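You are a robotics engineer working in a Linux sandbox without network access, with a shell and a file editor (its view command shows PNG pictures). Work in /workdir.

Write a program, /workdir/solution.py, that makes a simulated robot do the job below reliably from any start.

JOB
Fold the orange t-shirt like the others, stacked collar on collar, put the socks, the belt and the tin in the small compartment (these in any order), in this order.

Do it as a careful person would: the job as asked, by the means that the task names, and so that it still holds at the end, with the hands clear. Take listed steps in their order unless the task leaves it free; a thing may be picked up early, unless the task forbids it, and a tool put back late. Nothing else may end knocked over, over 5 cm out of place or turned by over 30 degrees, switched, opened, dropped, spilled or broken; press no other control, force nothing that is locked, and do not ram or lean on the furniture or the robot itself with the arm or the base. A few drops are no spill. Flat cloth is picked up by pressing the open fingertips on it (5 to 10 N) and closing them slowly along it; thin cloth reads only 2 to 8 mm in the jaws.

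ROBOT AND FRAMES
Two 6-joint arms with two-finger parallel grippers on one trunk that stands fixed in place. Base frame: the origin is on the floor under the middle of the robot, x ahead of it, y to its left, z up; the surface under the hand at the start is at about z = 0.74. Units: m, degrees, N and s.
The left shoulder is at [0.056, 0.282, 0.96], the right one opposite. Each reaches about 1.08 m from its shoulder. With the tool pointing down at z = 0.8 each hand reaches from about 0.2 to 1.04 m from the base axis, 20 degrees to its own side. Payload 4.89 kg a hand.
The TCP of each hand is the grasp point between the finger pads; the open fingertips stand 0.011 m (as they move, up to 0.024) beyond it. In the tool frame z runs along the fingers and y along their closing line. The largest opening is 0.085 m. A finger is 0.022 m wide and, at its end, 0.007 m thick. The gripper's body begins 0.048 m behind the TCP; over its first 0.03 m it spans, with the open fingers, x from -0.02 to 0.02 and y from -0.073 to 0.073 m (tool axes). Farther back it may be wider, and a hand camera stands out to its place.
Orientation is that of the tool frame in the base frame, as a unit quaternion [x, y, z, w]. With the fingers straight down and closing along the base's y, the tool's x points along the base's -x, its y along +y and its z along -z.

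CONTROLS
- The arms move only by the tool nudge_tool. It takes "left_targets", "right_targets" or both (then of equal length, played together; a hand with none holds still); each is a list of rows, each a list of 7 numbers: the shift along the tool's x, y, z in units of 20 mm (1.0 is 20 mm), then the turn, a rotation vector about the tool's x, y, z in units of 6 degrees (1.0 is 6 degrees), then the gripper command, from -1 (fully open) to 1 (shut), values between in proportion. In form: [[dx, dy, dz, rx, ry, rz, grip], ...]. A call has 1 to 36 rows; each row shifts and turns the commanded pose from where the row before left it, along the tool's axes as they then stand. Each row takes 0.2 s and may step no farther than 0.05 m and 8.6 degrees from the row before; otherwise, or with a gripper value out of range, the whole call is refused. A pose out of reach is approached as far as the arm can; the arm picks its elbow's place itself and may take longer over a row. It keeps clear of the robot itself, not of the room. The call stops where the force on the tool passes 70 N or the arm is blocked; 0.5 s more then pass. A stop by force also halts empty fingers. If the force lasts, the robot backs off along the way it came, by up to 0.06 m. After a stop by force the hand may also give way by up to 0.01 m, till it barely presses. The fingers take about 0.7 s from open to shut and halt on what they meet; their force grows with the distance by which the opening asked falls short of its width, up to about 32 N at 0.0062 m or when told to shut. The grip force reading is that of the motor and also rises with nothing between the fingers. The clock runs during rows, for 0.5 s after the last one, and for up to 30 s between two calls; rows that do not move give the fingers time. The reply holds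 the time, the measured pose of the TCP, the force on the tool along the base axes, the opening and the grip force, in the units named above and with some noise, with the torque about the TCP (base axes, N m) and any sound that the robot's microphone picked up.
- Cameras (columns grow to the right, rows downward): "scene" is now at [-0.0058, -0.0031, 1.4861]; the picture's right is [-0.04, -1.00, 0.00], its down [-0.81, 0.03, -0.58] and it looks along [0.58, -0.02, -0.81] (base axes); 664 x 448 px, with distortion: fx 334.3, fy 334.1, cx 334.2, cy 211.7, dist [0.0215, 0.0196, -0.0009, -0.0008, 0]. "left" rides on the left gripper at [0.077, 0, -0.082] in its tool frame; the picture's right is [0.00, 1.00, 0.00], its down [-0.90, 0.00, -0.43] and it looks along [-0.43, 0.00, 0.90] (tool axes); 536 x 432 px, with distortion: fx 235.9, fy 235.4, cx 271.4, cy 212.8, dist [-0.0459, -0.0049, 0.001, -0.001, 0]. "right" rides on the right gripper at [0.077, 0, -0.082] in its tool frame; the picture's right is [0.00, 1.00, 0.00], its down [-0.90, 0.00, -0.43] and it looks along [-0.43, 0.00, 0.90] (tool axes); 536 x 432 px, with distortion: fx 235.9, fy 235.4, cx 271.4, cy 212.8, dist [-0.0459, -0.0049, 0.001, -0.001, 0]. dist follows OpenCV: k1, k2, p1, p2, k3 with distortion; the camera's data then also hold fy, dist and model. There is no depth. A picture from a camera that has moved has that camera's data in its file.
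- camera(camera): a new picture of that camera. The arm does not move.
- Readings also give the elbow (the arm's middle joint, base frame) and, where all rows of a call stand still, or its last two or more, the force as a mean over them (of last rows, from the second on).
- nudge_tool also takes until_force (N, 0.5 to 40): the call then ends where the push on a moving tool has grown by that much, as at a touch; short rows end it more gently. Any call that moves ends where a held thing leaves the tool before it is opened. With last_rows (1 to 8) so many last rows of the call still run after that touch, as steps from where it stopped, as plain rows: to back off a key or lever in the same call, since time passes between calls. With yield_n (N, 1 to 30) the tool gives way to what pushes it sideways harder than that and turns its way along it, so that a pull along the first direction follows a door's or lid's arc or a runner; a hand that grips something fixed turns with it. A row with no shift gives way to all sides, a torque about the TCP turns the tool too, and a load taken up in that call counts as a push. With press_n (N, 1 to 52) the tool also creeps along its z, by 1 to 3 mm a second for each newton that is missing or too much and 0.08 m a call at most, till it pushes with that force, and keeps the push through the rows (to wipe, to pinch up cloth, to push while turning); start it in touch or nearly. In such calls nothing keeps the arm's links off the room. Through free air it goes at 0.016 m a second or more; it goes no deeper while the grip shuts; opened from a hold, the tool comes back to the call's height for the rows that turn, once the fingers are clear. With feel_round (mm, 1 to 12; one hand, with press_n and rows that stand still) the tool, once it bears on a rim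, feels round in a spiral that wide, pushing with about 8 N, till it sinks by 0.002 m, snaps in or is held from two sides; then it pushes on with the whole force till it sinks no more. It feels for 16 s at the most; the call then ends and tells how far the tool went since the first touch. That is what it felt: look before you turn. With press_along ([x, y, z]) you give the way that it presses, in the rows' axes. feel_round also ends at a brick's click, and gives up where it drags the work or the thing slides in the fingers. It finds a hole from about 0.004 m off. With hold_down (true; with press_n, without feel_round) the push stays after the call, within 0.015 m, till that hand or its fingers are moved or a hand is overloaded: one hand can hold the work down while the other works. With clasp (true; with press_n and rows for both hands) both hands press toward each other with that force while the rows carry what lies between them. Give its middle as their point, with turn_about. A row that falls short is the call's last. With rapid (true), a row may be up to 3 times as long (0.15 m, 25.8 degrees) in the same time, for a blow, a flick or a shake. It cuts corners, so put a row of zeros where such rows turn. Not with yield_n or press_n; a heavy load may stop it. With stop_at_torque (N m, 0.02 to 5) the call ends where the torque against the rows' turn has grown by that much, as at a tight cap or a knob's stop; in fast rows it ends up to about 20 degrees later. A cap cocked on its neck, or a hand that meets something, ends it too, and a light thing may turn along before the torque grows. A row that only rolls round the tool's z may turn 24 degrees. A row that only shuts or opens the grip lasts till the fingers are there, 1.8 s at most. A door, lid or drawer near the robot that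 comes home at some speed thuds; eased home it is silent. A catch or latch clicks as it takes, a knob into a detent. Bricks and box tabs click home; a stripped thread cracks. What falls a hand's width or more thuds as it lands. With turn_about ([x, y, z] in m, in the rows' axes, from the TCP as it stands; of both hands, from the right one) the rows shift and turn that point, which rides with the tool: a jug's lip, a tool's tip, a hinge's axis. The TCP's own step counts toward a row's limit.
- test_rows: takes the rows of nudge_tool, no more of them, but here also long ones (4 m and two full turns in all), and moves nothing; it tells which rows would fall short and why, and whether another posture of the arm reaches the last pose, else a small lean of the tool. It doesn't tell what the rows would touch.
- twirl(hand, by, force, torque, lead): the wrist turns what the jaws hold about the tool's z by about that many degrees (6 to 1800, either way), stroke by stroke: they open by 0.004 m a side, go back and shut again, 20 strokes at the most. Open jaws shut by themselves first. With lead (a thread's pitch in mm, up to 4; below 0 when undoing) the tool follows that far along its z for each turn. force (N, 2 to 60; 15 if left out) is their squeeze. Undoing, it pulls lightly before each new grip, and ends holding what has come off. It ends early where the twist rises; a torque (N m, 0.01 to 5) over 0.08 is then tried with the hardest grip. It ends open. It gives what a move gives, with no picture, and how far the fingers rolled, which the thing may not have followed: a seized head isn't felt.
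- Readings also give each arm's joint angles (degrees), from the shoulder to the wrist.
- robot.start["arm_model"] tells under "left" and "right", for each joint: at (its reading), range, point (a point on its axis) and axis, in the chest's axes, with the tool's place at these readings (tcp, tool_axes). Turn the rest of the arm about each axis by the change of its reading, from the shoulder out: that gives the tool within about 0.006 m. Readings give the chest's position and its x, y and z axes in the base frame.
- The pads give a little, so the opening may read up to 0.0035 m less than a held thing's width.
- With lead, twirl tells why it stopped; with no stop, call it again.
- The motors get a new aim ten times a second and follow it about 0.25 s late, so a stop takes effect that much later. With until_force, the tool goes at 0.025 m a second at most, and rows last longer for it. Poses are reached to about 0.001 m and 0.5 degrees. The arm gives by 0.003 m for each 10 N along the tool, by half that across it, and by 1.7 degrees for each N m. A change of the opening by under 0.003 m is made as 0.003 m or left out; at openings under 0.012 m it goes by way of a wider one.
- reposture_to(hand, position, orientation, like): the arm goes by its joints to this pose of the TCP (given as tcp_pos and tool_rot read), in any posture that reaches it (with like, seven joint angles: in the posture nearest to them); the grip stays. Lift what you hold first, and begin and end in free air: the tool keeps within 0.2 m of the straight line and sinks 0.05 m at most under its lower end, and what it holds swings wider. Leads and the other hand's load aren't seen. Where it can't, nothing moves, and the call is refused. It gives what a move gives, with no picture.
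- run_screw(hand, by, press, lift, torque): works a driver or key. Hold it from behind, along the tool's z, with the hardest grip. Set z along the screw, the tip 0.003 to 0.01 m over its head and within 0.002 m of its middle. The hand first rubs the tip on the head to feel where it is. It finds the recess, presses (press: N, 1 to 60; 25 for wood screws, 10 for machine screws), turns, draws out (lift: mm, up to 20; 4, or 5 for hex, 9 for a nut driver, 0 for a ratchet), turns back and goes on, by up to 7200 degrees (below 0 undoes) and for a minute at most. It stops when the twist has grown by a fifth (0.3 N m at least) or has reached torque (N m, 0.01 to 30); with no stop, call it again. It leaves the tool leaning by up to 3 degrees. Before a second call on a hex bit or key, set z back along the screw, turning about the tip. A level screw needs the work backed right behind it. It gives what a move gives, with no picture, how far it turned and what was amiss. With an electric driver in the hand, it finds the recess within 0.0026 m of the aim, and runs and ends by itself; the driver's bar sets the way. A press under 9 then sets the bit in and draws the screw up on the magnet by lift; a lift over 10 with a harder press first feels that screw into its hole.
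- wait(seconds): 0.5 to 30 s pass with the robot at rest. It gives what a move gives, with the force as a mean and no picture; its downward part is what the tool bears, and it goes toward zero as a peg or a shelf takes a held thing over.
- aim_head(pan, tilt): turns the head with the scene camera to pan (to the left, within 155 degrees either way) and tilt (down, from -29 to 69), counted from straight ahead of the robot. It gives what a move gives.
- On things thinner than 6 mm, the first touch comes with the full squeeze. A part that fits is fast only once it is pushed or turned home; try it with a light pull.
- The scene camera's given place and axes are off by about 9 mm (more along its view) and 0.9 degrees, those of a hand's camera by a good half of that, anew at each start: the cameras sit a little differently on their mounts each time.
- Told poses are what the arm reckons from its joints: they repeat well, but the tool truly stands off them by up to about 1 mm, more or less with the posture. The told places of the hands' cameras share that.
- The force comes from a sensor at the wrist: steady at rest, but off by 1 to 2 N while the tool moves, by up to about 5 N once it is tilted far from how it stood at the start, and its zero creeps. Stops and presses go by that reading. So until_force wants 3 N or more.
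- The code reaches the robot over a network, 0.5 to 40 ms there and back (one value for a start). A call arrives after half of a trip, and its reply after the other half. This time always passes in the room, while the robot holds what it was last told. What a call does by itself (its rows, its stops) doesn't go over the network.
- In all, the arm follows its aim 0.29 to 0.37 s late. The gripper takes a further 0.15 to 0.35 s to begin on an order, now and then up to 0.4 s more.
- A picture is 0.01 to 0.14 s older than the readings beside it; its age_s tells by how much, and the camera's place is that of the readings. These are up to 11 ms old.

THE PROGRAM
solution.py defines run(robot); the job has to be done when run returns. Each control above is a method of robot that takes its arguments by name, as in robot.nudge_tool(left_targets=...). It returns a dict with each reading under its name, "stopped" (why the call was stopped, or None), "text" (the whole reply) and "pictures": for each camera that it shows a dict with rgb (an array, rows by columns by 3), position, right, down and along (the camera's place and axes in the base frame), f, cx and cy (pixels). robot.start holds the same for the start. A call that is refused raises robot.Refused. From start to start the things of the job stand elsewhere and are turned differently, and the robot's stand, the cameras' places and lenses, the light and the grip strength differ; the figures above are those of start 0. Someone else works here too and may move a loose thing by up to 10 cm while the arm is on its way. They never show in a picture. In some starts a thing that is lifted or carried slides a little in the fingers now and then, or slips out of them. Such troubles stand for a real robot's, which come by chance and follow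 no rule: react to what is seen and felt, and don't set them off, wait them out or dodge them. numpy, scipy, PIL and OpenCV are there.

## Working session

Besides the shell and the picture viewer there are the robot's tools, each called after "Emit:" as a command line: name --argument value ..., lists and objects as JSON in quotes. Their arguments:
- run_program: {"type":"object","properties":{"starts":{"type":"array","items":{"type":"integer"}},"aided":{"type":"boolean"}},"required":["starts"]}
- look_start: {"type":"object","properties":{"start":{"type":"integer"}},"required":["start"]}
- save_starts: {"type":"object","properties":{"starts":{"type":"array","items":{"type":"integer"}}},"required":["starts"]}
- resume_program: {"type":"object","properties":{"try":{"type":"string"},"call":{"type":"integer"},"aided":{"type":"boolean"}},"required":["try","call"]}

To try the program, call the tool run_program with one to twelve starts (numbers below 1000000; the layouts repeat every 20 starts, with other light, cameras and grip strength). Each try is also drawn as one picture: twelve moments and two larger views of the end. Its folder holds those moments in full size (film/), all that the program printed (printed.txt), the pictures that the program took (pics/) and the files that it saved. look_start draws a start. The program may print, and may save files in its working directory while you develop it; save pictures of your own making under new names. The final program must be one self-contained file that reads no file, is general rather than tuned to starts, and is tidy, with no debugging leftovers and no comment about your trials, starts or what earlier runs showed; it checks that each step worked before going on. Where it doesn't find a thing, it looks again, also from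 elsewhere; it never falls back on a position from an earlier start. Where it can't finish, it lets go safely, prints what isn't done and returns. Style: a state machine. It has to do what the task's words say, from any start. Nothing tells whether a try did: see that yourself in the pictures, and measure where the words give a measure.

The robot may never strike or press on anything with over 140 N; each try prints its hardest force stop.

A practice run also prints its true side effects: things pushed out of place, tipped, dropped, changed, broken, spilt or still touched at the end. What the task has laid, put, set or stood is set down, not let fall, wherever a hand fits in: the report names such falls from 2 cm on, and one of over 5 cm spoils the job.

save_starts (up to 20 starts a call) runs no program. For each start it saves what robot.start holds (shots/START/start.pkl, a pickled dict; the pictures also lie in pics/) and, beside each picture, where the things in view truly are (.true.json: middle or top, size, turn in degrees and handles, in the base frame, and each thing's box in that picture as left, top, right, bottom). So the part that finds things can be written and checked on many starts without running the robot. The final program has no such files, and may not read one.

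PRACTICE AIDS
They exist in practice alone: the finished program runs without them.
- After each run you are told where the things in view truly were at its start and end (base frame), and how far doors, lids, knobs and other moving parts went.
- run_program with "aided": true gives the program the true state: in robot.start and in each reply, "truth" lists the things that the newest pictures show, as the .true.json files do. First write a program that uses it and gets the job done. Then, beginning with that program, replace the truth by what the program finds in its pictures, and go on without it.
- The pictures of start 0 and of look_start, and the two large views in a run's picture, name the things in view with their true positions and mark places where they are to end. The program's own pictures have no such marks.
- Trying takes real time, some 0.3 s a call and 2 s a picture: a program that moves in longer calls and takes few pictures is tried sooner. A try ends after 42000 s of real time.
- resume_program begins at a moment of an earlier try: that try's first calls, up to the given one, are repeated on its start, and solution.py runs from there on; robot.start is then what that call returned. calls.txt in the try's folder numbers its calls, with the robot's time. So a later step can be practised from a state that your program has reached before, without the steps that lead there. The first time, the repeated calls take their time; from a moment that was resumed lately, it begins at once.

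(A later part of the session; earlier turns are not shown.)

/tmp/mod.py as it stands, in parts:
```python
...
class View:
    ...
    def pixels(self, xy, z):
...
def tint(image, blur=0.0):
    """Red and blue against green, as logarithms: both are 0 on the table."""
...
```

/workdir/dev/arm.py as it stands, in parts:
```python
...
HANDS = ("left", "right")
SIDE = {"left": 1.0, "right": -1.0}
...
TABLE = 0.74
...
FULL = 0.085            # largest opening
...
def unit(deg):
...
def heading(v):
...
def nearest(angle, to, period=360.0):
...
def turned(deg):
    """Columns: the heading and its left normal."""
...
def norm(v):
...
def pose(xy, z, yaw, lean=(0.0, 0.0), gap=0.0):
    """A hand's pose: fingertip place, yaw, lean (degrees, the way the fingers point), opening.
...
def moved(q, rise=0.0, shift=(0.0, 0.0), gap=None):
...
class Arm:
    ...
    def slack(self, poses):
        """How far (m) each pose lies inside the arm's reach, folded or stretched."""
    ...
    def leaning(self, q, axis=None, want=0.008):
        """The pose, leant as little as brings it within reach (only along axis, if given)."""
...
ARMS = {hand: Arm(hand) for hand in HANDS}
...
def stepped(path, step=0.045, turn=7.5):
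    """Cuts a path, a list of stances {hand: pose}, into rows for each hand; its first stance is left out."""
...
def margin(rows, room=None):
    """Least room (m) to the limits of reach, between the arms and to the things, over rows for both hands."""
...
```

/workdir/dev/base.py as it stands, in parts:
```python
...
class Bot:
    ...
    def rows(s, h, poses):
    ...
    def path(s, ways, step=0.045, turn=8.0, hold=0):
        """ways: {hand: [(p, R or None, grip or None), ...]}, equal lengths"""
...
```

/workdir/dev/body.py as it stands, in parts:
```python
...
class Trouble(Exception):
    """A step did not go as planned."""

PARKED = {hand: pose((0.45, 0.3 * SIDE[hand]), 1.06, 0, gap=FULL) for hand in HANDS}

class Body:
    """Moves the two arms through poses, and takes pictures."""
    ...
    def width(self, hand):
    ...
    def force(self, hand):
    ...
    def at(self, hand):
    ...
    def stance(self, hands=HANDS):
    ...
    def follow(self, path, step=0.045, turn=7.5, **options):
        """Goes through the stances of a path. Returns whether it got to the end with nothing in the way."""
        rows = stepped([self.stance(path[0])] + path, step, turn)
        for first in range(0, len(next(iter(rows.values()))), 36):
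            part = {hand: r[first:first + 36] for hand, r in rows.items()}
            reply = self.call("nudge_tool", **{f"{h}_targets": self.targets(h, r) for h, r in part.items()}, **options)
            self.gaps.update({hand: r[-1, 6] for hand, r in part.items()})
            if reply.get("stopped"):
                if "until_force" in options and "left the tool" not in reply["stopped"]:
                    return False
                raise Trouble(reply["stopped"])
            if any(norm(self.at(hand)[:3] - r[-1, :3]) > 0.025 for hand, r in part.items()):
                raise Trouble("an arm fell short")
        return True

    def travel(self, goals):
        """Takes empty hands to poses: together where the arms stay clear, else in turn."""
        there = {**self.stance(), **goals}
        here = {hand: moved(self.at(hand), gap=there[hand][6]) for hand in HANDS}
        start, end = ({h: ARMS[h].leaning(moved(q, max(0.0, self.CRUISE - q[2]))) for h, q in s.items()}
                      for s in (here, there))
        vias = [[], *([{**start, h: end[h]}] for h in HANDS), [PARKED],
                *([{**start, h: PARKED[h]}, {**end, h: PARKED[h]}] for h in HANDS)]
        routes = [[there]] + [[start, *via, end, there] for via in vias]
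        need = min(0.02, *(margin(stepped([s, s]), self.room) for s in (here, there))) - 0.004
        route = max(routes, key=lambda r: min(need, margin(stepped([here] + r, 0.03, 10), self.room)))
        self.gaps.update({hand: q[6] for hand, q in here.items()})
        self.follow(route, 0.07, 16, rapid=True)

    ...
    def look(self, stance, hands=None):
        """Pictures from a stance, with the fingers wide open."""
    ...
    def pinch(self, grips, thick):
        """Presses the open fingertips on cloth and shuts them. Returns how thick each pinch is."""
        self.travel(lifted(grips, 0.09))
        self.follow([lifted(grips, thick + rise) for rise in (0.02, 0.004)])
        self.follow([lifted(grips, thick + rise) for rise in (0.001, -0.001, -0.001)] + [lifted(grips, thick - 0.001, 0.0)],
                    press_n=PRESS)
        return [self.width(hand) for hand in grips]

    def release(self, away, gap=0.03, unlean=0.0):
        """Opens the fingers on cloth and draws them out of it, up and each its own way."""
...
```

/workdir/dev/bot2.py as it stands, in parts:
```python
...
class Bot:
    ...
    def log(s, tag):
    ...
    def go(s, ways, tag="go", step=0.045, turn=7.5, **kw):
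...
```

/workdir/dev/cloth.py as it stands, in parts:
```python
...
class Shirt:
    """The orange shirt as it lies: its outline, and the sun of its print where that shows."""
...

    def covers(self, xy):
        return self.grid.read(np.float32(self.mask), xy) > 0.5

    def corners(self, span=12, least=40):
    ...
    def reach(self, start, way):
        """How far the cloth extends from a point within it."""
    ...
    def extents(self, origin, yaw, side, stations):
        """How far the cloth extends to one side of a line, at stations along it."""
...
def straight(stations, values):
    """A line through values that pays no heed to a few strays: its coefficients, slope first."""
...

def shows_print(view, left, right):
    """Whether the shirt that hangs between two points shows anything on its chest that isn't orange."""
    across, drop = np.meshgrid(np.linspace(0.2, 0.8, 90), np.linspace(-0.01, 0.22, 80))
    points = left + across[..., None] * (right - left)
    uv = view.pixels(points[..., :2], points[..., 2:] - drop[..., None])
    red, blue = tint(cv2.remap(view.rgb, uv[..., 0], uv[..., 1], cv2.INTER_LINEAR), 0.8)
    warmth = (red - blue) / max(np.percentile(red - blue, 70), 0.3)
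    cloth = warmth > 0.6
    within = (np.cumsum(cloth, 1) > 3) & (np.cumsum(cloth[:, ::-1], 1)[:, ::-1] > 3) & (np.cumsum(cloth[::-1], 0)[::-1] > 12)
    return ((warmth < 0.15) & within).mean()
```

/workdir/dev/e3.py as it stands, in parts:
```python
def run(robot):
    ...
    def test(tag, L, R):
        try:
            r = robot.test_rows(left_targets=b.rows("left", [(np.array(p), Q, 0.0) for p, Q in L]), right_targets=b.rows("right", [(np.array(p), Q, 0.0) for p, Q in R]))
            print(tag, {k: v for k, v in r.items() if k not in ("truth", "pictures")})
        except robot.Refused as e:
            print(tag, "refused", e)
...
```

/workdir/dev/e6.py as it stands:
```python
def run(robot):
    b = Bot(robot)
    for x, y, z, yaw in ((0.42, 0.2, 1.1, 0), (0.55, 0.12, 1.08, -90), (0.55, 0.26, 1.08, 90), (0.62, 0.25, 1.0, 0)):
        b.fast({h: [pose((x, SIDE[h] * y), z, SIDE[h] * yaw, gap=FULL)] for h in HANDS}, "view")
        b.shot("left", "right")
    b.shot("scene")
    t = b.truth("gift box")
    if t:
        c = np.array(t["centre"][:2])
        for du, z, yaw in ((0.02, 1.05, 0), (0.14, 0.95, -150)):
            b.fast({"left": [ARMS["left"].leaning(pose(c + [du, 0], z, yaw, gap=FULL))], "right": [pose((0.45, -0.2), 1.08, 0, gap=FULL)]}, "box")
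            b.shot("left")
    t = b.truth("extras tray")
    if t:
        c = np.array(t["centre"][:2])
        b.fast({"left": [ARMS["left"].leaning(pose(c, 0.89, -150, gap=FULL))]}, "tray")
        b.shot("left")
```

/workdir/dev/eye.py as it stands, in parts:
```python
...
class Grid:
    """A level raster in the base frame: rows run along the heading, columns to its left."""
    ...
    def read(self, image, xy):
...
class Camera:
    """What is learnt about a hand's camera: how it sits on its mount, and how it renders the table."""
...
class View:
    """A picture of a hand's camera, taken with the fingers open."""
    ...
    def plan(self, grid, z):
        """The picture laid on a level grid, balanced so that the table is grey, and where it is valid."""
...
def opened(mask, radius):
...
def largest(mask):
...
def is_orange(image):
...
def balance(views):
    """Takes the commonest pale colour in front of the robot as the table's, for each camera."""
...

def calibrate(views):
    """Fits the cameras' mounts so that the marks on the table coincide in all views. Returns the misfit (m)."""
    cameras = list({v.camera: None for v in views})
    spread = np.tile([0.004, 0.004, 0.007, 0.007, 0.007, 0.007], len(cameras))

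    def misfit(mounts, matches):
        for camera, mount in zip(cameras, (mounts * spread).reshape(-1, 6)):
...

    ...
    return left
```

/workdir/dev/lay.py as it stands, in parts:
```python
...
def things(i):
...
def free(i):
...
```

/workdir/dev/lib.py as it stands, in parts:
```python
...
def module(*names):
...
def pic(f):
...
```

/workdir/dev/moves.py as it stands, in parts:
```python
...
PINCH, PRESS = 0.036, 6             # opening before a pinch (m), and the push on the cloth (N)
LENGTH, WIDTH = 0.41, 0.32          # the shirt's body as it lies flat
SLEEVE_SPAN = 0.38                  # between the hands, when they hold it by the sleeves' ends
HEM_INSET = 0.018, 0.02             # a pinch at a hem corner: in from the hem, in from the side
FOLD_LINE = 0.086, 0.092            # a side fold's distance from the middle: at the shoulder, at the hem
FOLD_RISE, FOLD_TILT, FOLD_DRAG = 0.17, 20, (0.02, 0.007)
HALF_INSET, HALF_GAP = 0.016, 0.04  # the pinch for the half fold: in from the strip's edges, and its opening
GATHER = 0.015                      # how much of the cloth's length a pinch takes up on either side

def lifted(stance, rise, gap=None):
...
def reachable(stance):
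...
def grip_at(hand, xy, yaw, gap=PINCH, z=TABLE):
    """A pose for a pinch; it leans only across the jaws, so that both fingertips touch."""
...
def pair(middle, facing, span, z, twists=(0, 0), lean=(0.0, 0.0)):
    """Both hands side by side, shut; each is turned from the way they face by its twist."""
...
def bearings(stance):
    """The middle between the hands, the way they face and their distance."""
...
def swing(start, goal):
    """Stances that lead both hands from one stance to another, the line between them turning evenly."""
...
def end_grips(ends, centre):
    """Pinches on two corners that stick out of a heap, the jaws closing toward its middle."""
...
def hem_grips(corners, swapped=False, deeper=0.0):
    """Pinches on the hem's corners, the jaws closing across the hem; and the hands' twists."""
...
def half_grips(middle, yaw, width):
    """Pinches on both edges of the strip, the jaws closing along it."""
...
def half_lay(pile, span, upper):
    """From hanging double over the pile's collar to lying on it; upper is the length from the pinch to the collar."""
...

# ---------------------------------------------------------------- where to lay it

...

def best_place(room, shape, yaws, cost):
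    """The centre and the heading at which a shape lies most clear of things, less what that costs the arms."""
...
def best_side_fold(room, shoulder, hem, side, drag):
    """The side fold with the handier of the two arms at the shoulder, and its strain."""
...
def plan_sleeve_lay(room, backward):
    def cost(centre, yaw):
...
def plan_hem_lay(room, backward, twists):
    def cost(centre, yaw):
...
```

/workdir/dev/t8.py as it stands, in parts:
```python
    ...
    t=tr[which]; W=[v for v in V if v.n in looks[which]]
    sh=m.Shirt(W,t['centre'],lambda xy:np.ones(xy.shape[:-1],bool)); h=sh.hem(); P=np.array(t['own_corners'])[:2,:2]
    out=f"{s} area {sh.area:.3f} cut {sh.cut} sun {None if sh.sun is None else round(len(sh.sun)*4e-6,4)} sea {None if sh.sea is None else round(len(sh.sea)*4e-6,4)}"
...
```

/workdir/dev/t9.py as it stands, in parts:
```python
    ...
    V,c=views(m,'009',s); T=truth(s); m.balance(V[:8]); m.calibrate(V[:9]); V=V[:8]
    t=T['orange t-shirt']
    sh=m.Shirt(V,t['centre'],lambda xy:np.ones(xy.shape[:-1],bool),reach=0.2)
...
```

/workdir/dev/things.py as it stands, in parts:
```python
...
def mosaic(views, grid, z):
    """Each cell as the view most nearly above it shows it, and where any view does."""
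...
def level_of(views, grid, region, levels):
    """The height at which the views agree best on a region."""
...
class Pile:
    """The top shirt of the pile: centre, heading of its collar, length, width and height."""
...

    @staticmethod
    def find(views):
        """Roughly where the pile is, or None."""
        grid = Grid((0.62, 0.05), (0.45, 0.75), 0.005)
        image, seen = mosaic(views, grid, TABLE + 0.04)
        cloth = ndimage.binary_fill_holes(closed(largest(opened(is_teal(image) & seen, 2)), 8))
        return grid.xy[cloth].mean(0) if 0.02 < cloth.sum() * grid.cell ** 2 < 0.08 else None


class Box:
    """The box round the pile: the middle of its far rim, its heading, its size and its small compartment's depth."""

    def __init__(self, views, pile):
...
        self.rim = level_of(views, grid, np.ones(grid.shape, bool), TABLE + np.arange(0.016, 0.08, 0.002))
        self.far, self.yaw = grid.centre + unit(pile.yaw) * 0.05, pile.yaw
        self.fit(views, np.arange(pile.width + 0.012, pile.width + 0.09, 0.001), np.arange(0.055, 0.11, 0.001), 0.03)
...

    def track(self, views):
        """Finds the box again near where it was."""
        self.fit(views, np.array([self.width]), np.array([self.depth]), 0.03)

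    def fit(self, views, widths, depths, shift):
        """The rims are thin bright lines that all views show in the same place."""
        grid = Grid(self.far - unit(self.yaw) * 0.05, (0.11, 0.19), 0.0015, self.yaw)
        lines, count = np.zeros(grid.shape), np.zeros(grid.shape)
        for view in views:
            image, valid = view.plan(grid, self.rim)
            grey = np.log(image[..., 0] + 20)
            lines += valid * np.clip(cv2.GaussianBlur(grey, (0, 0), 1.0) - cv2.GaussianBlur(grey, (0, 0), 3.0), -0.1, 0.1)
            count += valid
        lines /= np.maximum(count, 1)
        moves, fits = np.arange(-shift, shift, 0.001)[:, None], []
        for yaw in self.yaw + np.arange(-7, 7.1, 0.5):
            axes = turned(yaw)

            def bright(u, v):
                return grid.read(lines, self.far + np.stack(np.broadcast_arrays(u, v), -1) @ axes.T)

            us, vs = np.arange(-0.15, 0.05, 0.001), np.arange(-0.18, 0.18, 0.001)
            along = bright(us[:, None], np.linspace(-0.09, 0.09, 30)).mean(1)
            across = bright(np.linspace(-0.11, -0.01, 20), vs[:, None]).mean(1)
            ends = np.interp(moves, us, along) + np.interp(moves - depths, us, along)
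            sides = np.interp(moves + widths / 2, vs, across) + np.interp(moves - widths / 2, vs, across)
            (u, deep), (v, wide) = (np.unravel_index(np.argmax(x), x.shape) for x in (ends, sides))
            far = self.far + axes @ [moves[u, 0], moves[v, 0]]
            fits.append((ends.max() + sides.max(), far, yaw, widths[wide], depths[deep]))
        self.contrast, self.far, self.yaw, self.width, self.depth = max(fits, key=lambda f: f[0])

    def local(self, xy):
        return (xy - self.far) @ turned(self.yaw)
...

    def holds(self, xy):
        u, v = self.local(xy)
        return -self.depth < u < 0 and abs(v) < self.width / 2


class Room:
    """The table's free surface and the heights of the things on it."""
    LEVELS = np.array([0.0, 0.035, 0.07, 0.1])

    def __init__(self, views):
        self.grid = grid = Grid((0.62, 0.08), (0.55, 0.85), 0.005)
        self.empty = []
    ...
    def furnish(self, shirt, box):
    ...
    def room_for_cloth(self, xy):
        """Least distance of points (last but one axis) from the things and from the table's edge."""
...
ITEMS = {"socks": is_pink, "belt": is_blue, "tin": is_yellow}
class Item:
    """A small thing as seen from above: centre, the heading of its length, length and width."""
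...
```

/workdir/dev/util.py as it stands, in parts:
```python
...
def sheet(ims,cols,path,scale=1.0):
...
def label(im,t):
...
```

```bash
cd /workdir/dev; python3 - <<'E'
s=open('body.py').read()
s=s.replace('''PARKED = ''','''class Slip(Trouble):
    """What a hand held has left it; rest is the part of the path that was still to go."""

    def __init__(self, rest):
        super().__init__("something slipped out of the fingers")
        self.rest = rest


PARKED = ''')
s=s.replace('''            if reply.get("stopped"):
                if "until_force" in options and "left the tool" not in reply["stopped"]:
                    return False
                raise Trouble(reply["stopped"])
''','''            stopped = reply.get("stopped") or ""
            if "left the tool" in stopped:
                reached = first + np.argmin(sum(norm(r[:, :3] - self.at(hand)[:3]) for hand, r in part.items()))
                raise Slip([dict(zip(rows, stance)) for stance in zip(*rows.values())][reached:])
            if stopped and "until_force" in options:
                return False
            if stopped:
                raise Trouble(stopped)
''')
s=s.replace('''    def travel(self, goals):''','''    def carry(self, path, step=0.045):
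        """Follows a path with cloth, to its end even if a pinch gives way. Returns whether all held."""
        try:
            self.follow(path, step)
        except Slip as slip:
            self.carry(slip.rest, step)
        return all(self.holds(hand) for hand in path[0])

    def travel(self, goals):''')
s=s.replace('''        self.travel(lifted(grips, 0.09))
        self.follow([lifted(grips, thick + rise) for rise in (0.02, 0.004)])''','''        self.follow([lifted(grips, thick + rise) for rise in (0.045, 0.02, 0.004, 0.004)])''')
open('body.py','w').write(s)

s=open('things.py').read()
a=s.index('class Box'); b=s.index('    def local(self, xy)')
s=s[:a]+'''class Box:
    """The box round the pile: the middle of its far rim, its heading, its size and its small compartment's depth."""
    FAINT = 0.15            # rims of less contrast than this are not the box's

    def __init__(self, views, pile):
        self.pile = pile
        grid = Grid(pile.centre + unit(pile.yaw) * (pile.length / 2 + 0.046), (0.065, 0.14), 0.002, pile.yaw)
        self.rim = level_of(views, grid, np.ones(grid.shape, bool), TABLE + np.arange(0.016, 0.08, 0.002))
        self.contrast, self.far, self.yaw, self.width, self.depth = self.fit(
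            views, grid.centre + unit(pile.yaw) * 0.05, pile.yaw,
            pile.width + np.arange(0.012, 0.09, 0.001), np.arange(0.055, 0.11, 0.001))
        self.length = (self.far - pile.centre) @ unit(self.yaw) + pile.length / 2 + 0.021

    def track(self, views):
        """Finds the box again; if it has been moved, the pile goes with it. Returns whether it was seen."""
        size = np.array([self.width]), np.array([self.depth])
        fit = self.fit(views, self.far, self.yaw, *size)
        if fit[0] < self.FAINT:
            shifts = Grid((0, 0), (0.1, 0.1), 0.05).xy.reshape(-1, 2)
            fit = max((self.fit(views, self.far + shift, self.yaw, *size) for shift in shifts), key=lambda f: f[0])
        self.contrast, far, yaw = fit[:3]
        if self.contrast >= self.FAINT and (norm(far - self.far) > 0.004 or abs(yaw - self.yaw) > 1.5):
            self.pile.centre = far + turned(yaw) @ self.local(self.pile.centre)
            self.pile.yaw += yaw - self.yaw
            self.far, self.yaw = far, yaw
        return self.contrast >= self.FAINT

    def fit(self, views, far, yaw, widths, depths):
        """The rims are thin bright lines that all views show in the same place."""
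        grid = Grid(far - unit(yaw) * 0.05, (0.11, 0.19), 0.0015, yaw)
        lines, count = np.zeros(grid.shape), np.zeros(grid.shape)
        for view in views:
            image, valid = view.plan(grid, self.rim)
            grey = np.log(image[..., 0] + 20)
            lines += valid * np.clip(cv2.GaussianBlur(grey, (0, 0), 1.0) - cv2.GaussianBlur(grey, (0, 0), 3.0), -0.1, 0.1)
            count += valid
        lines /= np.maximum(count, 1)
        moves, fits = np.arange(-0.03, 0.03, 0.001)[:, None], []
        us, vs = np.arange(-0.15, 0.05, 0.001), np.arange(-0.18, 0.18, 0.001)
        for angle in yaw + np.arange(-7, 7.1, 0.5):
            axes = turned(angle)
            along, across = (grid.read(lines, far + np.stack(np.broadcast_arrays(*uv), -1) @ axes.T).mean(1) for uv in (
                (us[:, None], np.linspace(-0.09, 0.09, 30)), (np.linspace(-0.11, -0.01, 20), vs[:, None])))
            ends = np.interp(moves, us, along) + np.interp(moves - depths, us, along)
            sides = np.interp(moves + widths / 2, vs, across) + np.interp(moves - widths / 2, vs, across)
            (u, deep), (v, wide) = (np.unravel_index(np.argmax(x), x.shape) for x in (ends, sides))
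            fits.append((ends.max() + sides.max(), far + axes @ [moves[u, 0], moves[v, 0]], angle, widths[wide], depths[deep]))
        return max(fits, key=lambda f: f[0])

'''+s[b:]
s=s.replace('''    def holds(self, xy):
        u, v = self.local(xy)
        return -self.depth < u < 0 and abs(v) < self.width / 2
''','''    def holds(self, xy):
        """Whether places are within the small compartment."""
        u, v = np.moveaxis(self.local(xy), -1, 0)
        return (u < 0) & (u > -self.depth) & (np.abs(v) < self.width / 2)

    def free_slot(self, items):
        """The middle of the longest stretch of the small compartment that these items leave free."""
        taken = sorted(tuple(self.local(item.centre)[1] + np.array([-0.5, 0.5]) * item.length) for item in items)
        ends = np.r_[-self.width / 2, np.ravel(taken), self.width / 2].reshape(-1, 2)
        return self.slot(ends[np.argmax(np.diff(ends))].mean())
''')
open('things.py','w').write(s)

s=open('cloth.py').read()
s=s.replace('''    def covers(self, xy):
        return self.grid.read(np.float32(self.mask), xy) > 0.5
''','''    @staticmethod
    def find(views, allowed):
        """Roughly where the shirt is, or None."""
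        grid = Grid((0.62, 0.05), (0.45, 0.75), 0.005)
        image, seen = mosaic(views, grid, TABLE + 0.01)
        cloth = largest(opened(is_orange(image) & seen & allowed(grid.xy), 1))
        return grid.xy[cloth].mean(0) if cloth.sum() * grid.cell ** 2 > 0.008 else None

    def covers(self, xy):
        return self.grid.read(np.float32(self.mask), xy) > 0.5

    def still_at(self, view, xy):
        """The share of the cloth round a place that a new view shows where it was."""
        grid = Grid(xy, (0.05, 0.05), 0.004)
        image, valid = view.plan(grid, TABLE + 0.003)
        now, before = is_orange(image) & valid, self.covers(grid.xy) & valid
        return (now & before).sum() / max((now | before).sum(), 1)
''')
s=s.replace('''def shows_print(''','''class Spine:
    """The middle line of the shirt, face up, and its sides' distances from it."""

    def __init__(self, shirt, origin, yaw):
        self.shirt, self.origin, self.yaw = shirt, origin, yaw
        self.top, self.bottom = shirt.reach(origin, unit(yaw)), -shirt.reach(origin, -unit(yaw))
        self.length = self.top - self.bottom
        self.stations = np.linspace(self.bottom + 0.03, self.top - 0.035, 24)
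        self.extents = {side: shirt.extents(origin, yaw, side, self.stations) for side in (1, -1)}
        self.edges = {side: straight(self.stations, self.extents[side]) for side in (1, -1)}

    @staticmethod
    def through(shirt, tail, origin):
        return Spine(shirt, origin, heading(origin - tail))

    def place(self, along, across=0.0):
        return self.origin + turned(self.yaw) @ [along, across]

    def edge(self, side, along):
        return np.polyval(self.edges[side], along)

    def middle(self, along):
        """The place halfway between the two sides."""
        return self.place(along, (self.edge(1, along) - self.edge(-1, along)) / 2)

    def bulge(self, side):
        """How far anything sticks out of a side's straight edge."""
        return (self.extents[side] - self.edge(side, self.stations)).max()

    def fold_ends(self, side):
        """Where to pinch for a side fold: at the shoulder, and at the hem."""
        shoulder, hem = self.place(self.top - 0.024, side * FOLD_LINE[0]), self.place(self.bottom, side * FOLD_LINE[1])
        middle, way = (shoulder + hem) / 2, (shoulder - hem) / norm(shoulder - hem)
        ahead = min(norm(shoulder - middle), self.shirt.reach(middle, way) - 0.016)
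        return middle + way * ahead, middle - way * (self.shirt.reach(middle, -way) - HEM_INSET[0])


def shows_print(''')
open('cloth.py','w').write(s)

s=open('moves.py').read()
s=s.replace('''# ---------------------------------------------------------------- where to lay it''','''def item_grip(item, others, box):
    """The left hand's pose round an item: the jaws along its length if it has one, clear of its neighbours."""
    yaws = item.yaw - 90 + np.arange(0, 360, 180 if item.length > 1.3 * item.width else 15)
    grips = [grip_at("left", item.centre, yaw, min(item.length + 0.024, FULL), TABLE + 0.008) for yaw in yaws]

    def merit(q):
        tips = q[:2] + np.outer([1, -1], unit(q[3] + 90)) * (q[6] / 2 + 0.005)
        gaps = [norm(tips - other.centre).min() - other.length / 2 for other in others]
        gaps += [reach for reach in (0.0, 0.005, 0.01, 0.015, 0.02) if box.covers(tips, reach).any()]
        return min(gaps + [0.025, ARMS["left"].slack(q)[0] + 0.017]) - 0.00004 * abs(q[3] - box.yaw) - 0.0005 * norm(q[4:6])
    return max(grips, key=merit)


# ---------------------------------------------------------------- where to lay it''')
open('moves.py','w').write(s)
E
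cat > job.py <<'E'


# ---------------------------------------------------------------- the job

class State(Enum):
    SURVEY = auto()         # find the box, the pile, the shirt and the free part of the table
    INSPECT = auto()        # see how the shirt lies
    OPEN = auto()           # lift it by two ends and lay it out
    SPREAD = auto()         # lift it by the hem and lay it flat
    FOLD_SIDE = auto()      # fold a side and its sleeve under
    CHECK_SIDE = auto()
    STACK = auto()          # fold the strip in half onto the pile
    CHECK_STACK = auto()
    CHECK_ITEMS = auto()    # see what the small compartment holds
    FETCH = auto()          # put the next item in
    DONE = auto()
    STUCK = auto()


# For each state: how often it may be entered, and where to go on after trouble in it.
RULES = {
    State.SURVEY: (3, State.SURVEY),
    State.INSPECT: (14, State.INSPECT),
    State.OPEN: (4, State.INSPECT),
    State.SPREAD: (6, State.INSPECT),
    State.FOLD_SIDE: (8, State.CHECK_SIDE),
    State.CHECK_SIDE: (14, State.CHECK_SIDE),
    State.STACK: (4, State.CHECK_SIDE),
    State.CHECK_STACK: (6, State.CHECK_STACK),
    State.CHECK_ITEMS: (16, State.CHECK_ITEMS),
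    State.FETCH: (12, State.CHECK_ITEMS),
}


class Job:
    def __init__(self, robot):
        self.body = Body(robot)
        self.visits = Counter()
        self.pile = self.box = self.room = self.shirt = self.spine = None
        self.whereabouts = None     # where to look for the shirt
        self.sun_offset = 0.0       # how far the print's sun lies to the left of the shirt's middle
        self.items, self.boxed = {}, {}
        self.shirt_fault = "the shirt is not folded and stacked"

    def run(self):
        state, last = State.SURVEY, "it took too many tries"
        while state in RULES:
            tries, fallback = RULES[state]
            self.visits[state] += 1
            if self.visits[state] > tries:
                print(f"Giving up at {state.name}: {last}.")
                state = State.STUCK
                continue
            try:
                state = getattr(self, state.name.lower())()
            except Trouble as trouble:
                state, last = fallback, str(trouble)
                self.let_go()
        self.finish()

    def finish(self):
        try:
            self.body.travel(PARKED)
        except Trouble:
            self.let_go()
        faults = [self.shirt_fault] if self.shirt_fault else []
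        faults += [f"not in the small compartment: the {name}" for name in ITEMS if name not in self.boxed]
        print("Not done: " + "; ".join(faults) + "." if faults else "Done.")

    def let_go(self):
        """Lowers what the hands still hold, opens them and lifts them clear."""
        body = self.body
        for hand in HANDS:
            try:
                if body.holds(hand):
                    body.follow([{hand: ARMS[hand].leaning(moved(body.at(hand), TABLE + 0.008 - body.at(hand)[2]))}], until_force=4)
            except Trouble:
                pass
        for hand in HANDS:
            try:
                if body.at(hand)[2] < body.CRUISE - 0.06:
                    body.release({hand: np.zeros(2)}, min(max(0.03, body.width(hand) + 0.012 * body.holds(hand)), FULL))
            except Trouble:
                pass

    # -- looking

    def on_table(self, xy):
        return (self.room.grid.read(self.room.edge, xy) > -0.02) & ~self.box.covers(xy)

    def sweep(self, shift):
        """Views of the whole table."""
        views = []
        for x, y, z, yaw in ((0.42, 0.2, 1.1, 0), (0.55, 0.12, 1.08, -90), (0.55, 0.26, 1.08, 90), (0.62, 0.25, 1.0, 0)):
            views += self.body.look({h: pose((x + shift, SIDE[h] * (y + shift)), z, SIDE[h] * yaw) for h in HANDS})
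        return views

    def look_down(self, xy, z, yaw=0.0):
        """A view of the left hand's camera from straight above a place."""
        return self.body.look({"left": pose(xy + unit(yaw) * 0.077, z, yaw), "right": PARKED["right"]}, ["left"])

    def observe(self):
        """Finds the shirt on the table, from more sides if it isn't wholly in sight or lies in a heap."""
        views, centre = [], self.whereabouts
        for ahead, apart, yaw in ((0.0, 0.1, -90), (-0.04, 0.12, 0), (0.08, 0.24, -90), (0.2, 0.12, 0)):
            middle = np.clip(centre + [ahead, 0], [0.36, -0.3], [0.75, 0.3])
            views += self.body.look({h: pose(middle + [0, SIDE[h] * apart], 1.06, SIDE[h] * yaw) for h in HANDS})
            shirt = Shirt(views, centre, self.on_table)
            if shirt.found and not shirt.cut and (shirt.area > 0.05 or len(views) > 4):
                break
            centre = shirt.centre if shirt.found else centre
        if not shirt.found:
            views += self.sweep(0.05)
            centre = Shirt.find(views, self.on_table)
            if centre is None or not (shirt := Shirt(views, centre, self.on_table)).found:
                raise Trouble("the shirt is not to be seen")
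        self.shirt, self.whereabouts = shirt, shirt.centre
        return shirt

    def find_box(self):
        """Looks at the box again. Returns the views."""
        views = []
        for back, z, yaw in ((0.0, 1.0, 0), (0.1, 1.1, -90), (-0.05, 1.1, 0)):
            views += self.look_down(self.box.slot(0) - [back, 0], z, yaw)
            if self.box.track(views):
                return views
        raise Trouble("the box is not to be seen")

    def find_items(self, views, centre, reach):
        """The items that views show round a place, away from the shirts."""
        grid = Grid(centre, reach, 0.002)
        allowed = (self.on_table(grid.xy) | self.box.covers(grid.xy) & (self.box.local(grid.xy)[..., 0] > -self.box.depth))
        if self.shirt:
            allowed &= ~self.shirt.covers(grid.xy)
        found = {name: Item.find(name, views, grid, allowed) for name in ITEMS}
        return {name: item for name, item in found.items() if item}

    def take(self, grips, thick=0.002, least=0.0027):
        """Pinches the shirt with both hands, if it still lies there, and makes sure of the hold."""
        if margin(stepped([grips, grips]), self.room) < -0.01:
            raise Trouble("the hands cannot get at the shirt")
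        views = self.body.look(lifted(grips, 0.1))
        if min(self.shirt.still_at(view, q[:2]) for view, q in zip(views, grips.values())) < 0.25:
            raise Trouble("the shirt has been moved")
        if min(self.body.pinch(grips, thick)) < least:
            raise Trouble("a pinch did not hold the cloth")

    # -- the states; each returns the next

    def survey(self):
        views = self.sweep(0.05 * (self.visits[State.SURVEY] - 1))
        balance(views)
        place = Pile.find(views)
        if place is None:
            raise Trouble("the pile of shirts is not to be seen")
        views += self.look_down(place - [0.02, 0], 1.05)
        calibrate(views)
        self.pile, self.room = Pile(views, place), Room(views)
        self.box = Box(views, self.pile)
        if self.box.contrast < Box.FAINT:
            raise Trouble("the box is not to be seen")
        self.whereabouts = Shirt.find(views, self.on_table)
        if self.whereabouts is None or not (shirt := Shirt(views, self.whereabouts, self.on_table)).found:
            raise Trouble("the shirt is not to be seen")
        self.shirt = shirt
        self.room.furnish(shirt, self.box)
        self.body.room = self.room
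        self.items = self.find_items(views, self.box.far, (0.4, 0.45))
        return self.assess()

    def inspect(self):
        self.observe()
        return self.assess()

    def assess(self):
        """What the shirt needs next, as it lies unfolded."""
        shirt = self.shirt
        corners = shirt.hem() if shirt.area > 0.05 else None
        if corners is None:
            return State.OPEN
        if shirt.sun is None:
            return State.SPREAD
        tail = corners.mean(0)
        neck = shirt.neck(heading(shirt.sun - tail))
        yaw = heading(neck - tail)
        back, self.sun_offset = (shirt.sun - neck) @ turned(yaw)
        self.spine = Spine(shirt, neck + unit(yaw) * back, yaw)
        short = max(WIDTH - norm(corners[1] - corners[0]), LENGTH - norm(neck - tail), CHEST + back)
        askew = abs(nearest(heading(corners[1] - corners[0]) + 90 - yaw, 0))
        leeway = 1 + 0.5 * max(0, self.visits[State.SPREAD] - 1)
        return State.FOLD_SIDE if short < 0.018 * leeway and askew < 7 * leeway and -40 < yaw < 55 else State.SPREAD

    def open(self):
        body = self.body
        choices = [end_grips(ends, self.shirt.centre) for ends in self.shirt.ends()]
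        choices = [grips for grips in choices if margin(stepped([grips, grips]), self.room) > 0.005]
        if not choices:
            raise Trouble("the shirt shows no ends to take it by")
        grips = choices[max(0, self.visits[State.OPEN] - 2) % len(choices)]
        plans = [plan_sleeve_lay(self.room, backward) for backward in (False, True)]
        self.take(grips, 0.004, 0.002)
        centre, lay = plans[0]
        raised = reachable(lifted(grips, 0.05, 0.0))
        if body.carry([raised] + swing(raised, lay[0]) + lay[:1]):
            if shows_print(body.view("scene"), *(body.at(hand)[:3] for hand in HANDS)) < 0.02:
                centre, lay = plans[1]
                body.carry(swing(body.stance(), lay[0]) + lay[:1])
        self.whereabouts = centre
        body.carry(lay[1:])
        outward = unit(bearings(lay[-1])[1] + 90)
        body.release({hand: SIDE[hand] * outward for hand in HANDS}, 0.04)
        return State.INSPECT

    def spread(self):
        body, corners = self.body, self.shirt.hem()
        up = heading(corners[1] - corners[0]) + 90
        swapped = abs(nearest(up, 0)) > 112
        grips, twists = hem_grips(corners, swapped, 0.004 * ((self.visits[State.SPREAD] - 1) % 3))
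        centre, yaw, lay = plan_hem_lay(self.room, swapped == (self.shirt.sun is not None), twists)
        self.take(grips, least=0.0027 if self.visits[State.SPREAD] < 4 else 0.0015)
        middle, facing, span = bearings(grips)
        high = pair(middle + unit(up) * 0.2, facing, span, TABLE + 0.4, twists, unit(up) * 15)
        self.whereabouts = centre
        body.carry([reachable(lifted(grips, 0.04, 0.0)), high] + swing(high, lay[0]) + lay[:1] * 2)
        body.carry(lay[1:])
        body.release({hand: -0.5 * unit(yaw) for hand in HANDS})
        return State.INSPECT

    def unfolded(self):
        """The sides that still stick out."""
        return [side for side in (1, -1) if self.spine.extents[side].max() > max(FOLD_LINE) + 0.025]

    def fold_side(self):
        body, sides = self.body, self.unfolded()
        shoulder, hem = self.spine.fold_ends(sides[0])
        (grips, up, down), _ = best_side_fold(self.room, shoulder, hem, sides[0], FOLD_DRAG[2 - len(sides)])
        self.take(grips, least=0.0027 if self.visits[State.FOLD_SIDE] < 5 else 0.0015)
        body.carry(up, 0.035)
        body.carry(down, 0.035)
        body.release({hand: sides[0] * unit(self.spine.yaw + 90) for hand in HANDS}, 0.028, 0.6)
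        return State.CHECK_SIDE

    def check_side(self):
        shirt, yaw = self.observe(), self.spine.yaw
        if shirt.sun is None:
            return self.assess()
        self.spine = spine = Spine(shirt, shirt.sun - self.sun_offset * unit(yaw + 90), yaw)
        sides = self.unfolded()
        if spine.length < LENGTH - 0.05 or len(sides) == 2:
            return self.assess()
        if sides:
            tail = spine.place(spine.bottom, sides[0] * (FOLD_LINE[1] - spine.edge(-sides[0], spine.bottom)))
            self.spine = Spine.through(shirt, tail, spine.origin)
            return State.FOLD_SIDE if self.unfolded() else State.STACK
        self.spine = Spine.through(shirt, spine.middle(spine.bottom), spine.middle(0.0))
        return State.STACK

    def stack(self):
        body, spine, pile = self.body, self.spine, self.pile
        self.find_box()
        upper = pile.length + UPPER
        along = spine.top - upper
        grips = half_grips(spine.middle(along), spine.yaw, spine.edge(1, along) + spine.edge(-1, along))
        lay = half_lay(pile, bearings(grips)[2], upper)
        raised = reachable(lifted(grips, lay[0]["left"][2] - TABLE, 0.0))
        self.take(grips, 0.005, 0.0035)
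        body.carry([raised] + swing(raised, lay[0]) + lay[:1] * 2, 0.04)
        body.carry(lay[1:], 0.03)
        body.release({hand: -0.5 * unit(pile.yaw) for hand in HANDS})
        self.shirt = None
        return State.CHECK_STACK

    def check_stack(self):
        pile = self.pile
        views = [view for side in (1, -1)
                 for view in self.look_down(pile.centre + side * 0.12 * unit(pile.yaw + 90), 1.05, pile.yaw - 90 * side)]
        packet = Shirt(views, pile.centre, lambda xy: self.box.covers(xy, 0.06), pile.top + 0.01, 0.25)
        if not packet.found:
            return State.INSPECT
        outline_ = (packet.ring - pile.centre) @ turned(pile.yaw)
        size = np.array([pile.length, pile.width])
        self.misfit = np.array([outline_.min(0) + size / 2, outline_.max(0) - size / 2, np.ptp(outline_, axis=0) - size])
        self.shirt_fault = None if np.abs(self.misfit).max() < 0.025 else "the shirt does not lie square on the pile"
        return State.CHECK_ITEMS

    def check_items(self):
        seen = self.find_items(self.find_box(), self.box.slot(0), (0.2, 0.25))
        self.items.update(seen)
        self.boxed = {name: item for name, item in seen.items() if self.box.holds(item.centre)}
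        return State.DONE if len(self.boxed) == len(ITEMS) else State.FETCH

    def fetch(self):
        body, box = self.body, self.box
        name = next(name for name in ITEMS if name not in self.boxed)
        seen = {}
        if name in self.items:
            place = self.items[name].centre
            seen = self.find_items(self.look_down(place, 0.96), place, (0.2, 0.2))
        if name not in seen:
            self.items.pop(name, None)
            self.items.update(self.find_items(self.sweep(0.02 * (self.visits[State.FETCH] % 4)), (0.62, 0.1), (0.45, 0.7)))
            raise Trouble(f"the {name} was not where it had been")
        self.items.update(seen)
        item = seen.pop(name)
        grip = item_grip(item, seen.values(), box)
        again = self.find_items(body.look({"left": moved(grip, 0.09)}), item.centre, (0.12, 0.12)).get(name)
        if not again or norm(again.centre - item.centre) > 0.012:
            raise Trouble(f"the {name} has been moved")
        body.follow([{"left": moved(grip, rise)} for rise in (0.05, 0.032)])
        if not body.follow([{"left": grip}], until_force=5):
            raise Trouble(f"the fingers met something beside the {name}")
        body.follow([{"left": moved(grip, gap=0.0)}])
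        held = body.width("left")
        if held < 0.015:
            body.follow([{"left": grip}])
            raise Trouble(f"the fingers missed the {name}")
        up = moved(grip, CARRY, gap=0.0)
        u, v = box.local(item.centre)
        beside = ARMS["left"].leaning(moved(up, shift=unit(box.yaw) * max(0.0, -box.depth / 2 - u)))
        slot = grip_at("left", box.free_slot(self.boxed.values()), box.yaw, 0.0, grip[2])
        way = [{"left": q} for q in (up, beside, moved(slot, CARRY))]
        body.follow(way, 0.04)
        body.follow([{"left": moved(slot, -0.004)}], until_force=4)
        if body.at("left")[2] > slot[2] + 0.02:
            body.follow(way[::-1], 0.04)
            raise Trouble(f"the {name} met the rim")
        body.release({"left": np.zeros(2)}, held + 0.012)
        return State.CHECK_ITEMS


def run(robot):
    Job(robot).run()
E
python3 - <<'E'
s=open('/workdir/dev/moves.py').read()
s=s.replace("LENGTH, WIDTH = 0.41, 0.32          # the shirt's body as it lies flat","LENGTH, WIDTH, CHEST = 0.41, 0.322, 0.123   # the flat shirt's body, and from its neck to the print's sun")
s=s.replace("GATHER = ","UPPER = 0.0                         # how much longer than the pile the strip's upper half is taken\nCARRY = 0.044                       # how high an item is lifted: just over the box's rim\nGATHER = ")
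open('/workdir/dev/moves.py','w').write(s)
E
cat > dev.py <<'E'


# ================================================================ dev only: logging and variants
import os, time, traceback
START = int(os.getcwd().split("start")[-1])
_LOG = open("log.txt", "a"); _T0 = time.time(); _N = [0]
np.set_printoptions(precision=3, suppress=True, linewidth=250)
def say(*a): print(*a, file=_LOG, flush=True)
_call = Body.call
def _logged(s, control, **kw):
    r = _call(s, control, **kw); _N[0] += 1
    if control == "camera":
        say(f"[{_N[0]:3d}] camera {kw['camera']}")
        for t in r.get("truth") or []:
            if t["name"] in ("orange t-shirt", "socks", "belt", "tin", "gift box"):
                k = {a: b for a, b in t.items() if a in ("centre", "corners", "top_z", "own_corners", "lies_open", "neck", "yaw", "tilt")}
                if _last.get(t["name"]) != k: say("   TRUTH", t["name"], k)
                _last[t["name"]] = k
    else:
        n = len(kw.get("left_targets") or kw.get("right_targets") or [])
        st = s.stance()
        say(f"[{_N[0]:3d}] t={s.reading['time_s']:.1f} real={time.time()-_T0:.0f} n={n} {[k for k in kw if 'targets' not in k]} stop={r.get('stopped')} m={margin(stepped([st, st]), s.room):.3f}",
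            *[f"| {h[0]} {st[h][:3]} {np.round(st[h][3:6])} F{np.round(s.force(h),1)} w={s.width(h)*1000:.1f}" for h in HANDS])
    return r
_last = {}
Body.call = _logged
def _wrap(owner, name, show):
    f = owner[name] if isinstance(owner, dict) else getattr(owner, name)
    def g(*a, **k):
        t = time.process_time(); r = f(*a, **k)
        try: say(f"  > {name} ({time.process_time()-t:.1f}s):", show(r, *a))
        except Exception as e: say("  >", name, "?", repr(e))
        return r
    if isinstance(owner, dict): owner[name] = g
    else: setattr(owner, name, g)
def _state(name):
    f = getattr(Job, name)
    def g(s):
        say("== STATE", name)
        try: return f(s)
        except Trouble as e: say("!! TROUBLE", e); raise
        except Exception: say("!! CRASH", traceback.format_exc()); raise
    setattr(Job, name, g)
for _s in RULES: _state(_s.name.lower())
def _spine(p):
    return p and f"origin {p.origin} yaw {p.yaw:.1f} top {p.top:.3f} len {p.length:.3f} L {p.extents[1][::3]} R {p.extents[-1][::3]} max {p.extents[1].max():.3f} {p.extents[-1].max():.3f} bulge {p.bulge(1):.3f} {p.bulge(-1):.3f}"
def _assess(r, s):
    c = s.shirt.hem() if s.shirt.area > 0.05 else None
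    return f"{r} area {s.shirt.area:.3f} cut {s.shirt.cut} sun {s.shirt.sun} off {s.sun_offset:.3f} hem {None if c is None else (c.ravel(), round(float(norm(c[1]-c[0])),3), round(heading(c[1]-c[0])+90))} {_spine(s.spine)}"
G = globals()
_wrap(Job, "assess", _assess)
_wrap(Job, "check_side", lambda r, s: f"{r} {_spine(s.spine)}")
_wrap(Job, "check_stack", lambda r, s: f"{r} misfit(min,max,size) {getattr(s, 'misfit', np.zeros(1)).ravel()}")
_wrap(Job, "survey", lambda r, s: f"pile {s.pile.centre} {s.pile.yaw:.1f} {s.pile.length:.3f} {s.pile.width:.3f} {s.pile.top:.3f} box {s.box.far} {s.box.yaw:.1f} {s.box.width:.3f} {s.box.depth:.3f} {s.box.contrast:.2f}")
_wrap(Job, "find_items", lambda r, *a: {n: f"{i.centre} {i.length:.3f}x{i.width:.3f} {i.yaw:.0f}" for n, i in r.items()})
_wrap(Box, "track", lambda r, s, v: f"{r} {s.contrast:.2f} {s.far} {s.yaw:.1f}")
_wrap(Shirt, "still_at", lambda r, *a: round(r, 2))
_wrap(G, "shows_print", lambda r, *a: round(r, 3))
_wrap(G, "calibrate", lambda r, *a: round(r, 4))
_wrap(G, "best_place", lambda r, room, shape, yaws, cost: f"{r} room {room.room_for_cloth(r[0] + shape @ turned(r[1]).T):.3f} cost {cost(*r):.3f}")
E
cat > var.py <<'E'
E
cat > mkd.sh <<'E'
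#!/bin/bash
cd /workdir/dev; ./mk.sh arm.py eye.py things.py cloth.py body.py moves.py job.py dev.py var.py
E
chmod +x mkd.sh; ./mkd.sh
cat > t10.py <<'E'
from lib import *
import re,ast
m=module('arm','eye','things','cloth','body','moves')
for run,sts in (('007',(8,28,48,5,25,11,0,3,14,34,19,17)),('006',(0,11,13,14,15,19,3,4,5,6,7,8))):
  for s in sts:
    L=open(f'/workdir/runs/{run}_start{s}/log.txt').read().splitlines() if os.path.exists(f'/workdir/runs/{run}_start{s}/log.txt') else []
    l=[x for x in L if 'lift1' in x]
    if not l: print(run,s,'no',L[3:6]); continue
    P=[np.array([float(a) for a in x.split()]) for x in re.findall(r'\| [lr] \[([^\]]*)\]',l[0])]
    f=sorted(glob.glob(f'/workdir/runs/{run}_start{s}/pics/*_scene.png'))[1]
    print(run,s,f[-13:],P,round(m.shows_print(m.View(pic(f),m.Camera()),*P),3))
E
python3 t10.py 2>&1 | cut -c1-260
```

```text
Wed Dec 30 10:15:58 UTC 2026
007 8 006_scene.png [array([0.27 , 0.082, 1.07 ]), array([ 0.336, -0.279,  1.07 ])] 0.039
007 28 006_scene.png [array([0.269, 0.086, 1.069]), array([ 0.334, -0.28 ,  1.068])] 0.029
007 48 006_scene.png [array([ 0.349, -0.026,  1.069]), array([ 0.349, -0.393,  1.07 ])] 0.051
007 5 006_scene.png [array([0.371, 0.093, 1.07 ]), array([ 0.371, -0.272,  1.071])] 0.062
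007 25 006_scene.png [array([0.371, 0.094, 1.071]), array([ 0.369, -0.275,  1.068])] 0.0
007 11 006_scene.png [array([0.474, 0.169, 1.068]), array([ 0.348, -0.178,  1.071])] 0.0
007 0 006_scene.png [array([0.229, 0.165, 1.069]), array([ 0.229, -0.204,  1.069])] 0.074
007 3 006_scene.png [array([0.23 , 0.175, 1.07 ]), array([ 0.231, -0.194,  1.07 ])] 0.0
007 14 006_scene.png [array([ 0.261, -0.115,  1.068]), array([ 0.629, -0.145,  1.069])] 0.0
007 34 006_scene.png [array([ 0.263, -0.115,  1.069]), array([ 0.629, -0.146,  1.068])] 0.011
007 19 006_scene.png [array([ 0.254, -0.153,  1.07 ]), array([ 0.619, -0.185,  1.07 ])] 0.0
007 17 006_scene.png [array([ 0.349, -0.185,  1.068]), array([ 0.717, -0.153,  1.069])] 0.0
006 0 no []
006 11 no []
006 13 no []
006 14 no []
006 15 no []
006 19 no []
006 3 no []
006 4 no []
006 5 no []
006 6 no []
006 7 no []
006 8 no []
```

```bash
cd /workdir/dev; cat > t10.py <<'E'
from lib import *
import re,ast
m=module('arm','eye','things','cloth','body','moves'); ims=[]
for s in (8,28,48,5,25,11,0,3):
    L=open(f'/workdir/runs/007_start{s}/log.txt').read().splitlines()
    l=[x for x in L if 'lift1' in x]
    left,right=[np.array([float(a) for a in x.split()]) for x in re.findall(r'\| [lr] \[([^\]]*)\]',l[0])]
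    f=sorted(glob.glob(f'/workdir/runs/007_start{s}/pics/*_scene.png'))[1]
    view=m.View(pic(f),m.Camera())
    across, drop = np.meshgrid(np.linspace(0.1, 0.9, 120), np.linspace(-0.05, 0.3, 120))
    points = left + across[..., None] * (right - left)
    uv = view.pixels(points[..., :2], points[..., 2:] - drop[..., None])
    im=cv2.remap(view.rgb, uv[..., 0], uv[..., 1], cv2.INTER_LINEAR)
    red,blue=m.tint(im,0.8)
    print(s,round(m.shows_print(view,left,right),3),np.percentile(red-blue,[1,3,10,30,70]))
    ims.append(label(np.uint8(np.hstack([im,np.dstack([np.clip((red-blue+0.5)*100,0,255)]*3)])),s))
sheet(ims,3,'/tmp/a.png',1.6)
E
python3 t10.py; ls ../runs/006_start14/pics | head -20; grep -n "hang\|lift\|lay" ../runs/006_start14/printed.txt | head -8 | cut -c1-250
```

```text
8 0.039 [-0.204  0.013  0.127  0.884  1.052]
28 0.029 [-0.215  0.03   0.118  0.89   1.052]
48 0.051 [-0.233 -0.089  0.187  0.977  1.29 ]
5 0.062 [-0.098  0.102  0.241  1.042  1.185]
25 0.0 [-0.278 -0.067  0.068  0.377  1.071]
11 0.0 [-0.187  0.022  0.046  0.899  1.09 ]
0 0.074 [-0.031  0.112  0.417  1.121  1.292]
3 0.0 [-0.321 -0.188  0.085  0.836  0.998]
000_left.json
000_left.png
000_right.json
000_right.png
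000_scene.json
000_scene.png
006_scene.json
006_scene.png
011_left.json
011_left.png
012_right.json
012_right.png
013_scene.json
013_scene.png
6:lay1 0.026968999 95 [ 0.48 -0.01]
7:[  4 t=9.1 real=657] lift1 stop=None | l [ 0.31  -0.176  1.122] F[0.1 0.4 0.2] w=2.7 | r [ 0.677 -0.143  1.121] F[-1.  -0.2  0. ] w=3.6
8:TRUTH hang1 {'centre': [0.527, -0.15, 1.006], 'corners': [[0.306, -0.198, 1.092], [0.697, -0.184, 1.07], [0.706, -0.101, 1.092], [0.308, -0.159, 1.1]], 'top_z': 1.11, 'own_corners': [[0.688, -0.114, 0.835], [0.394, -0.167, 0.808], [0.308, -0.172, 1
9:[  6 t=12.8 real=968] lay1 stop=None | l [0.28  0.113 0.779] F[0.1 0.5 0.3] w=2.7 | r [0.656 0.145 0.78 ] F[-1.6 -0.5  0.5] w=3.6
25:    b.play(poses, "pinch", press_n=6)
27:  File "solution.py", line 70, in play
```

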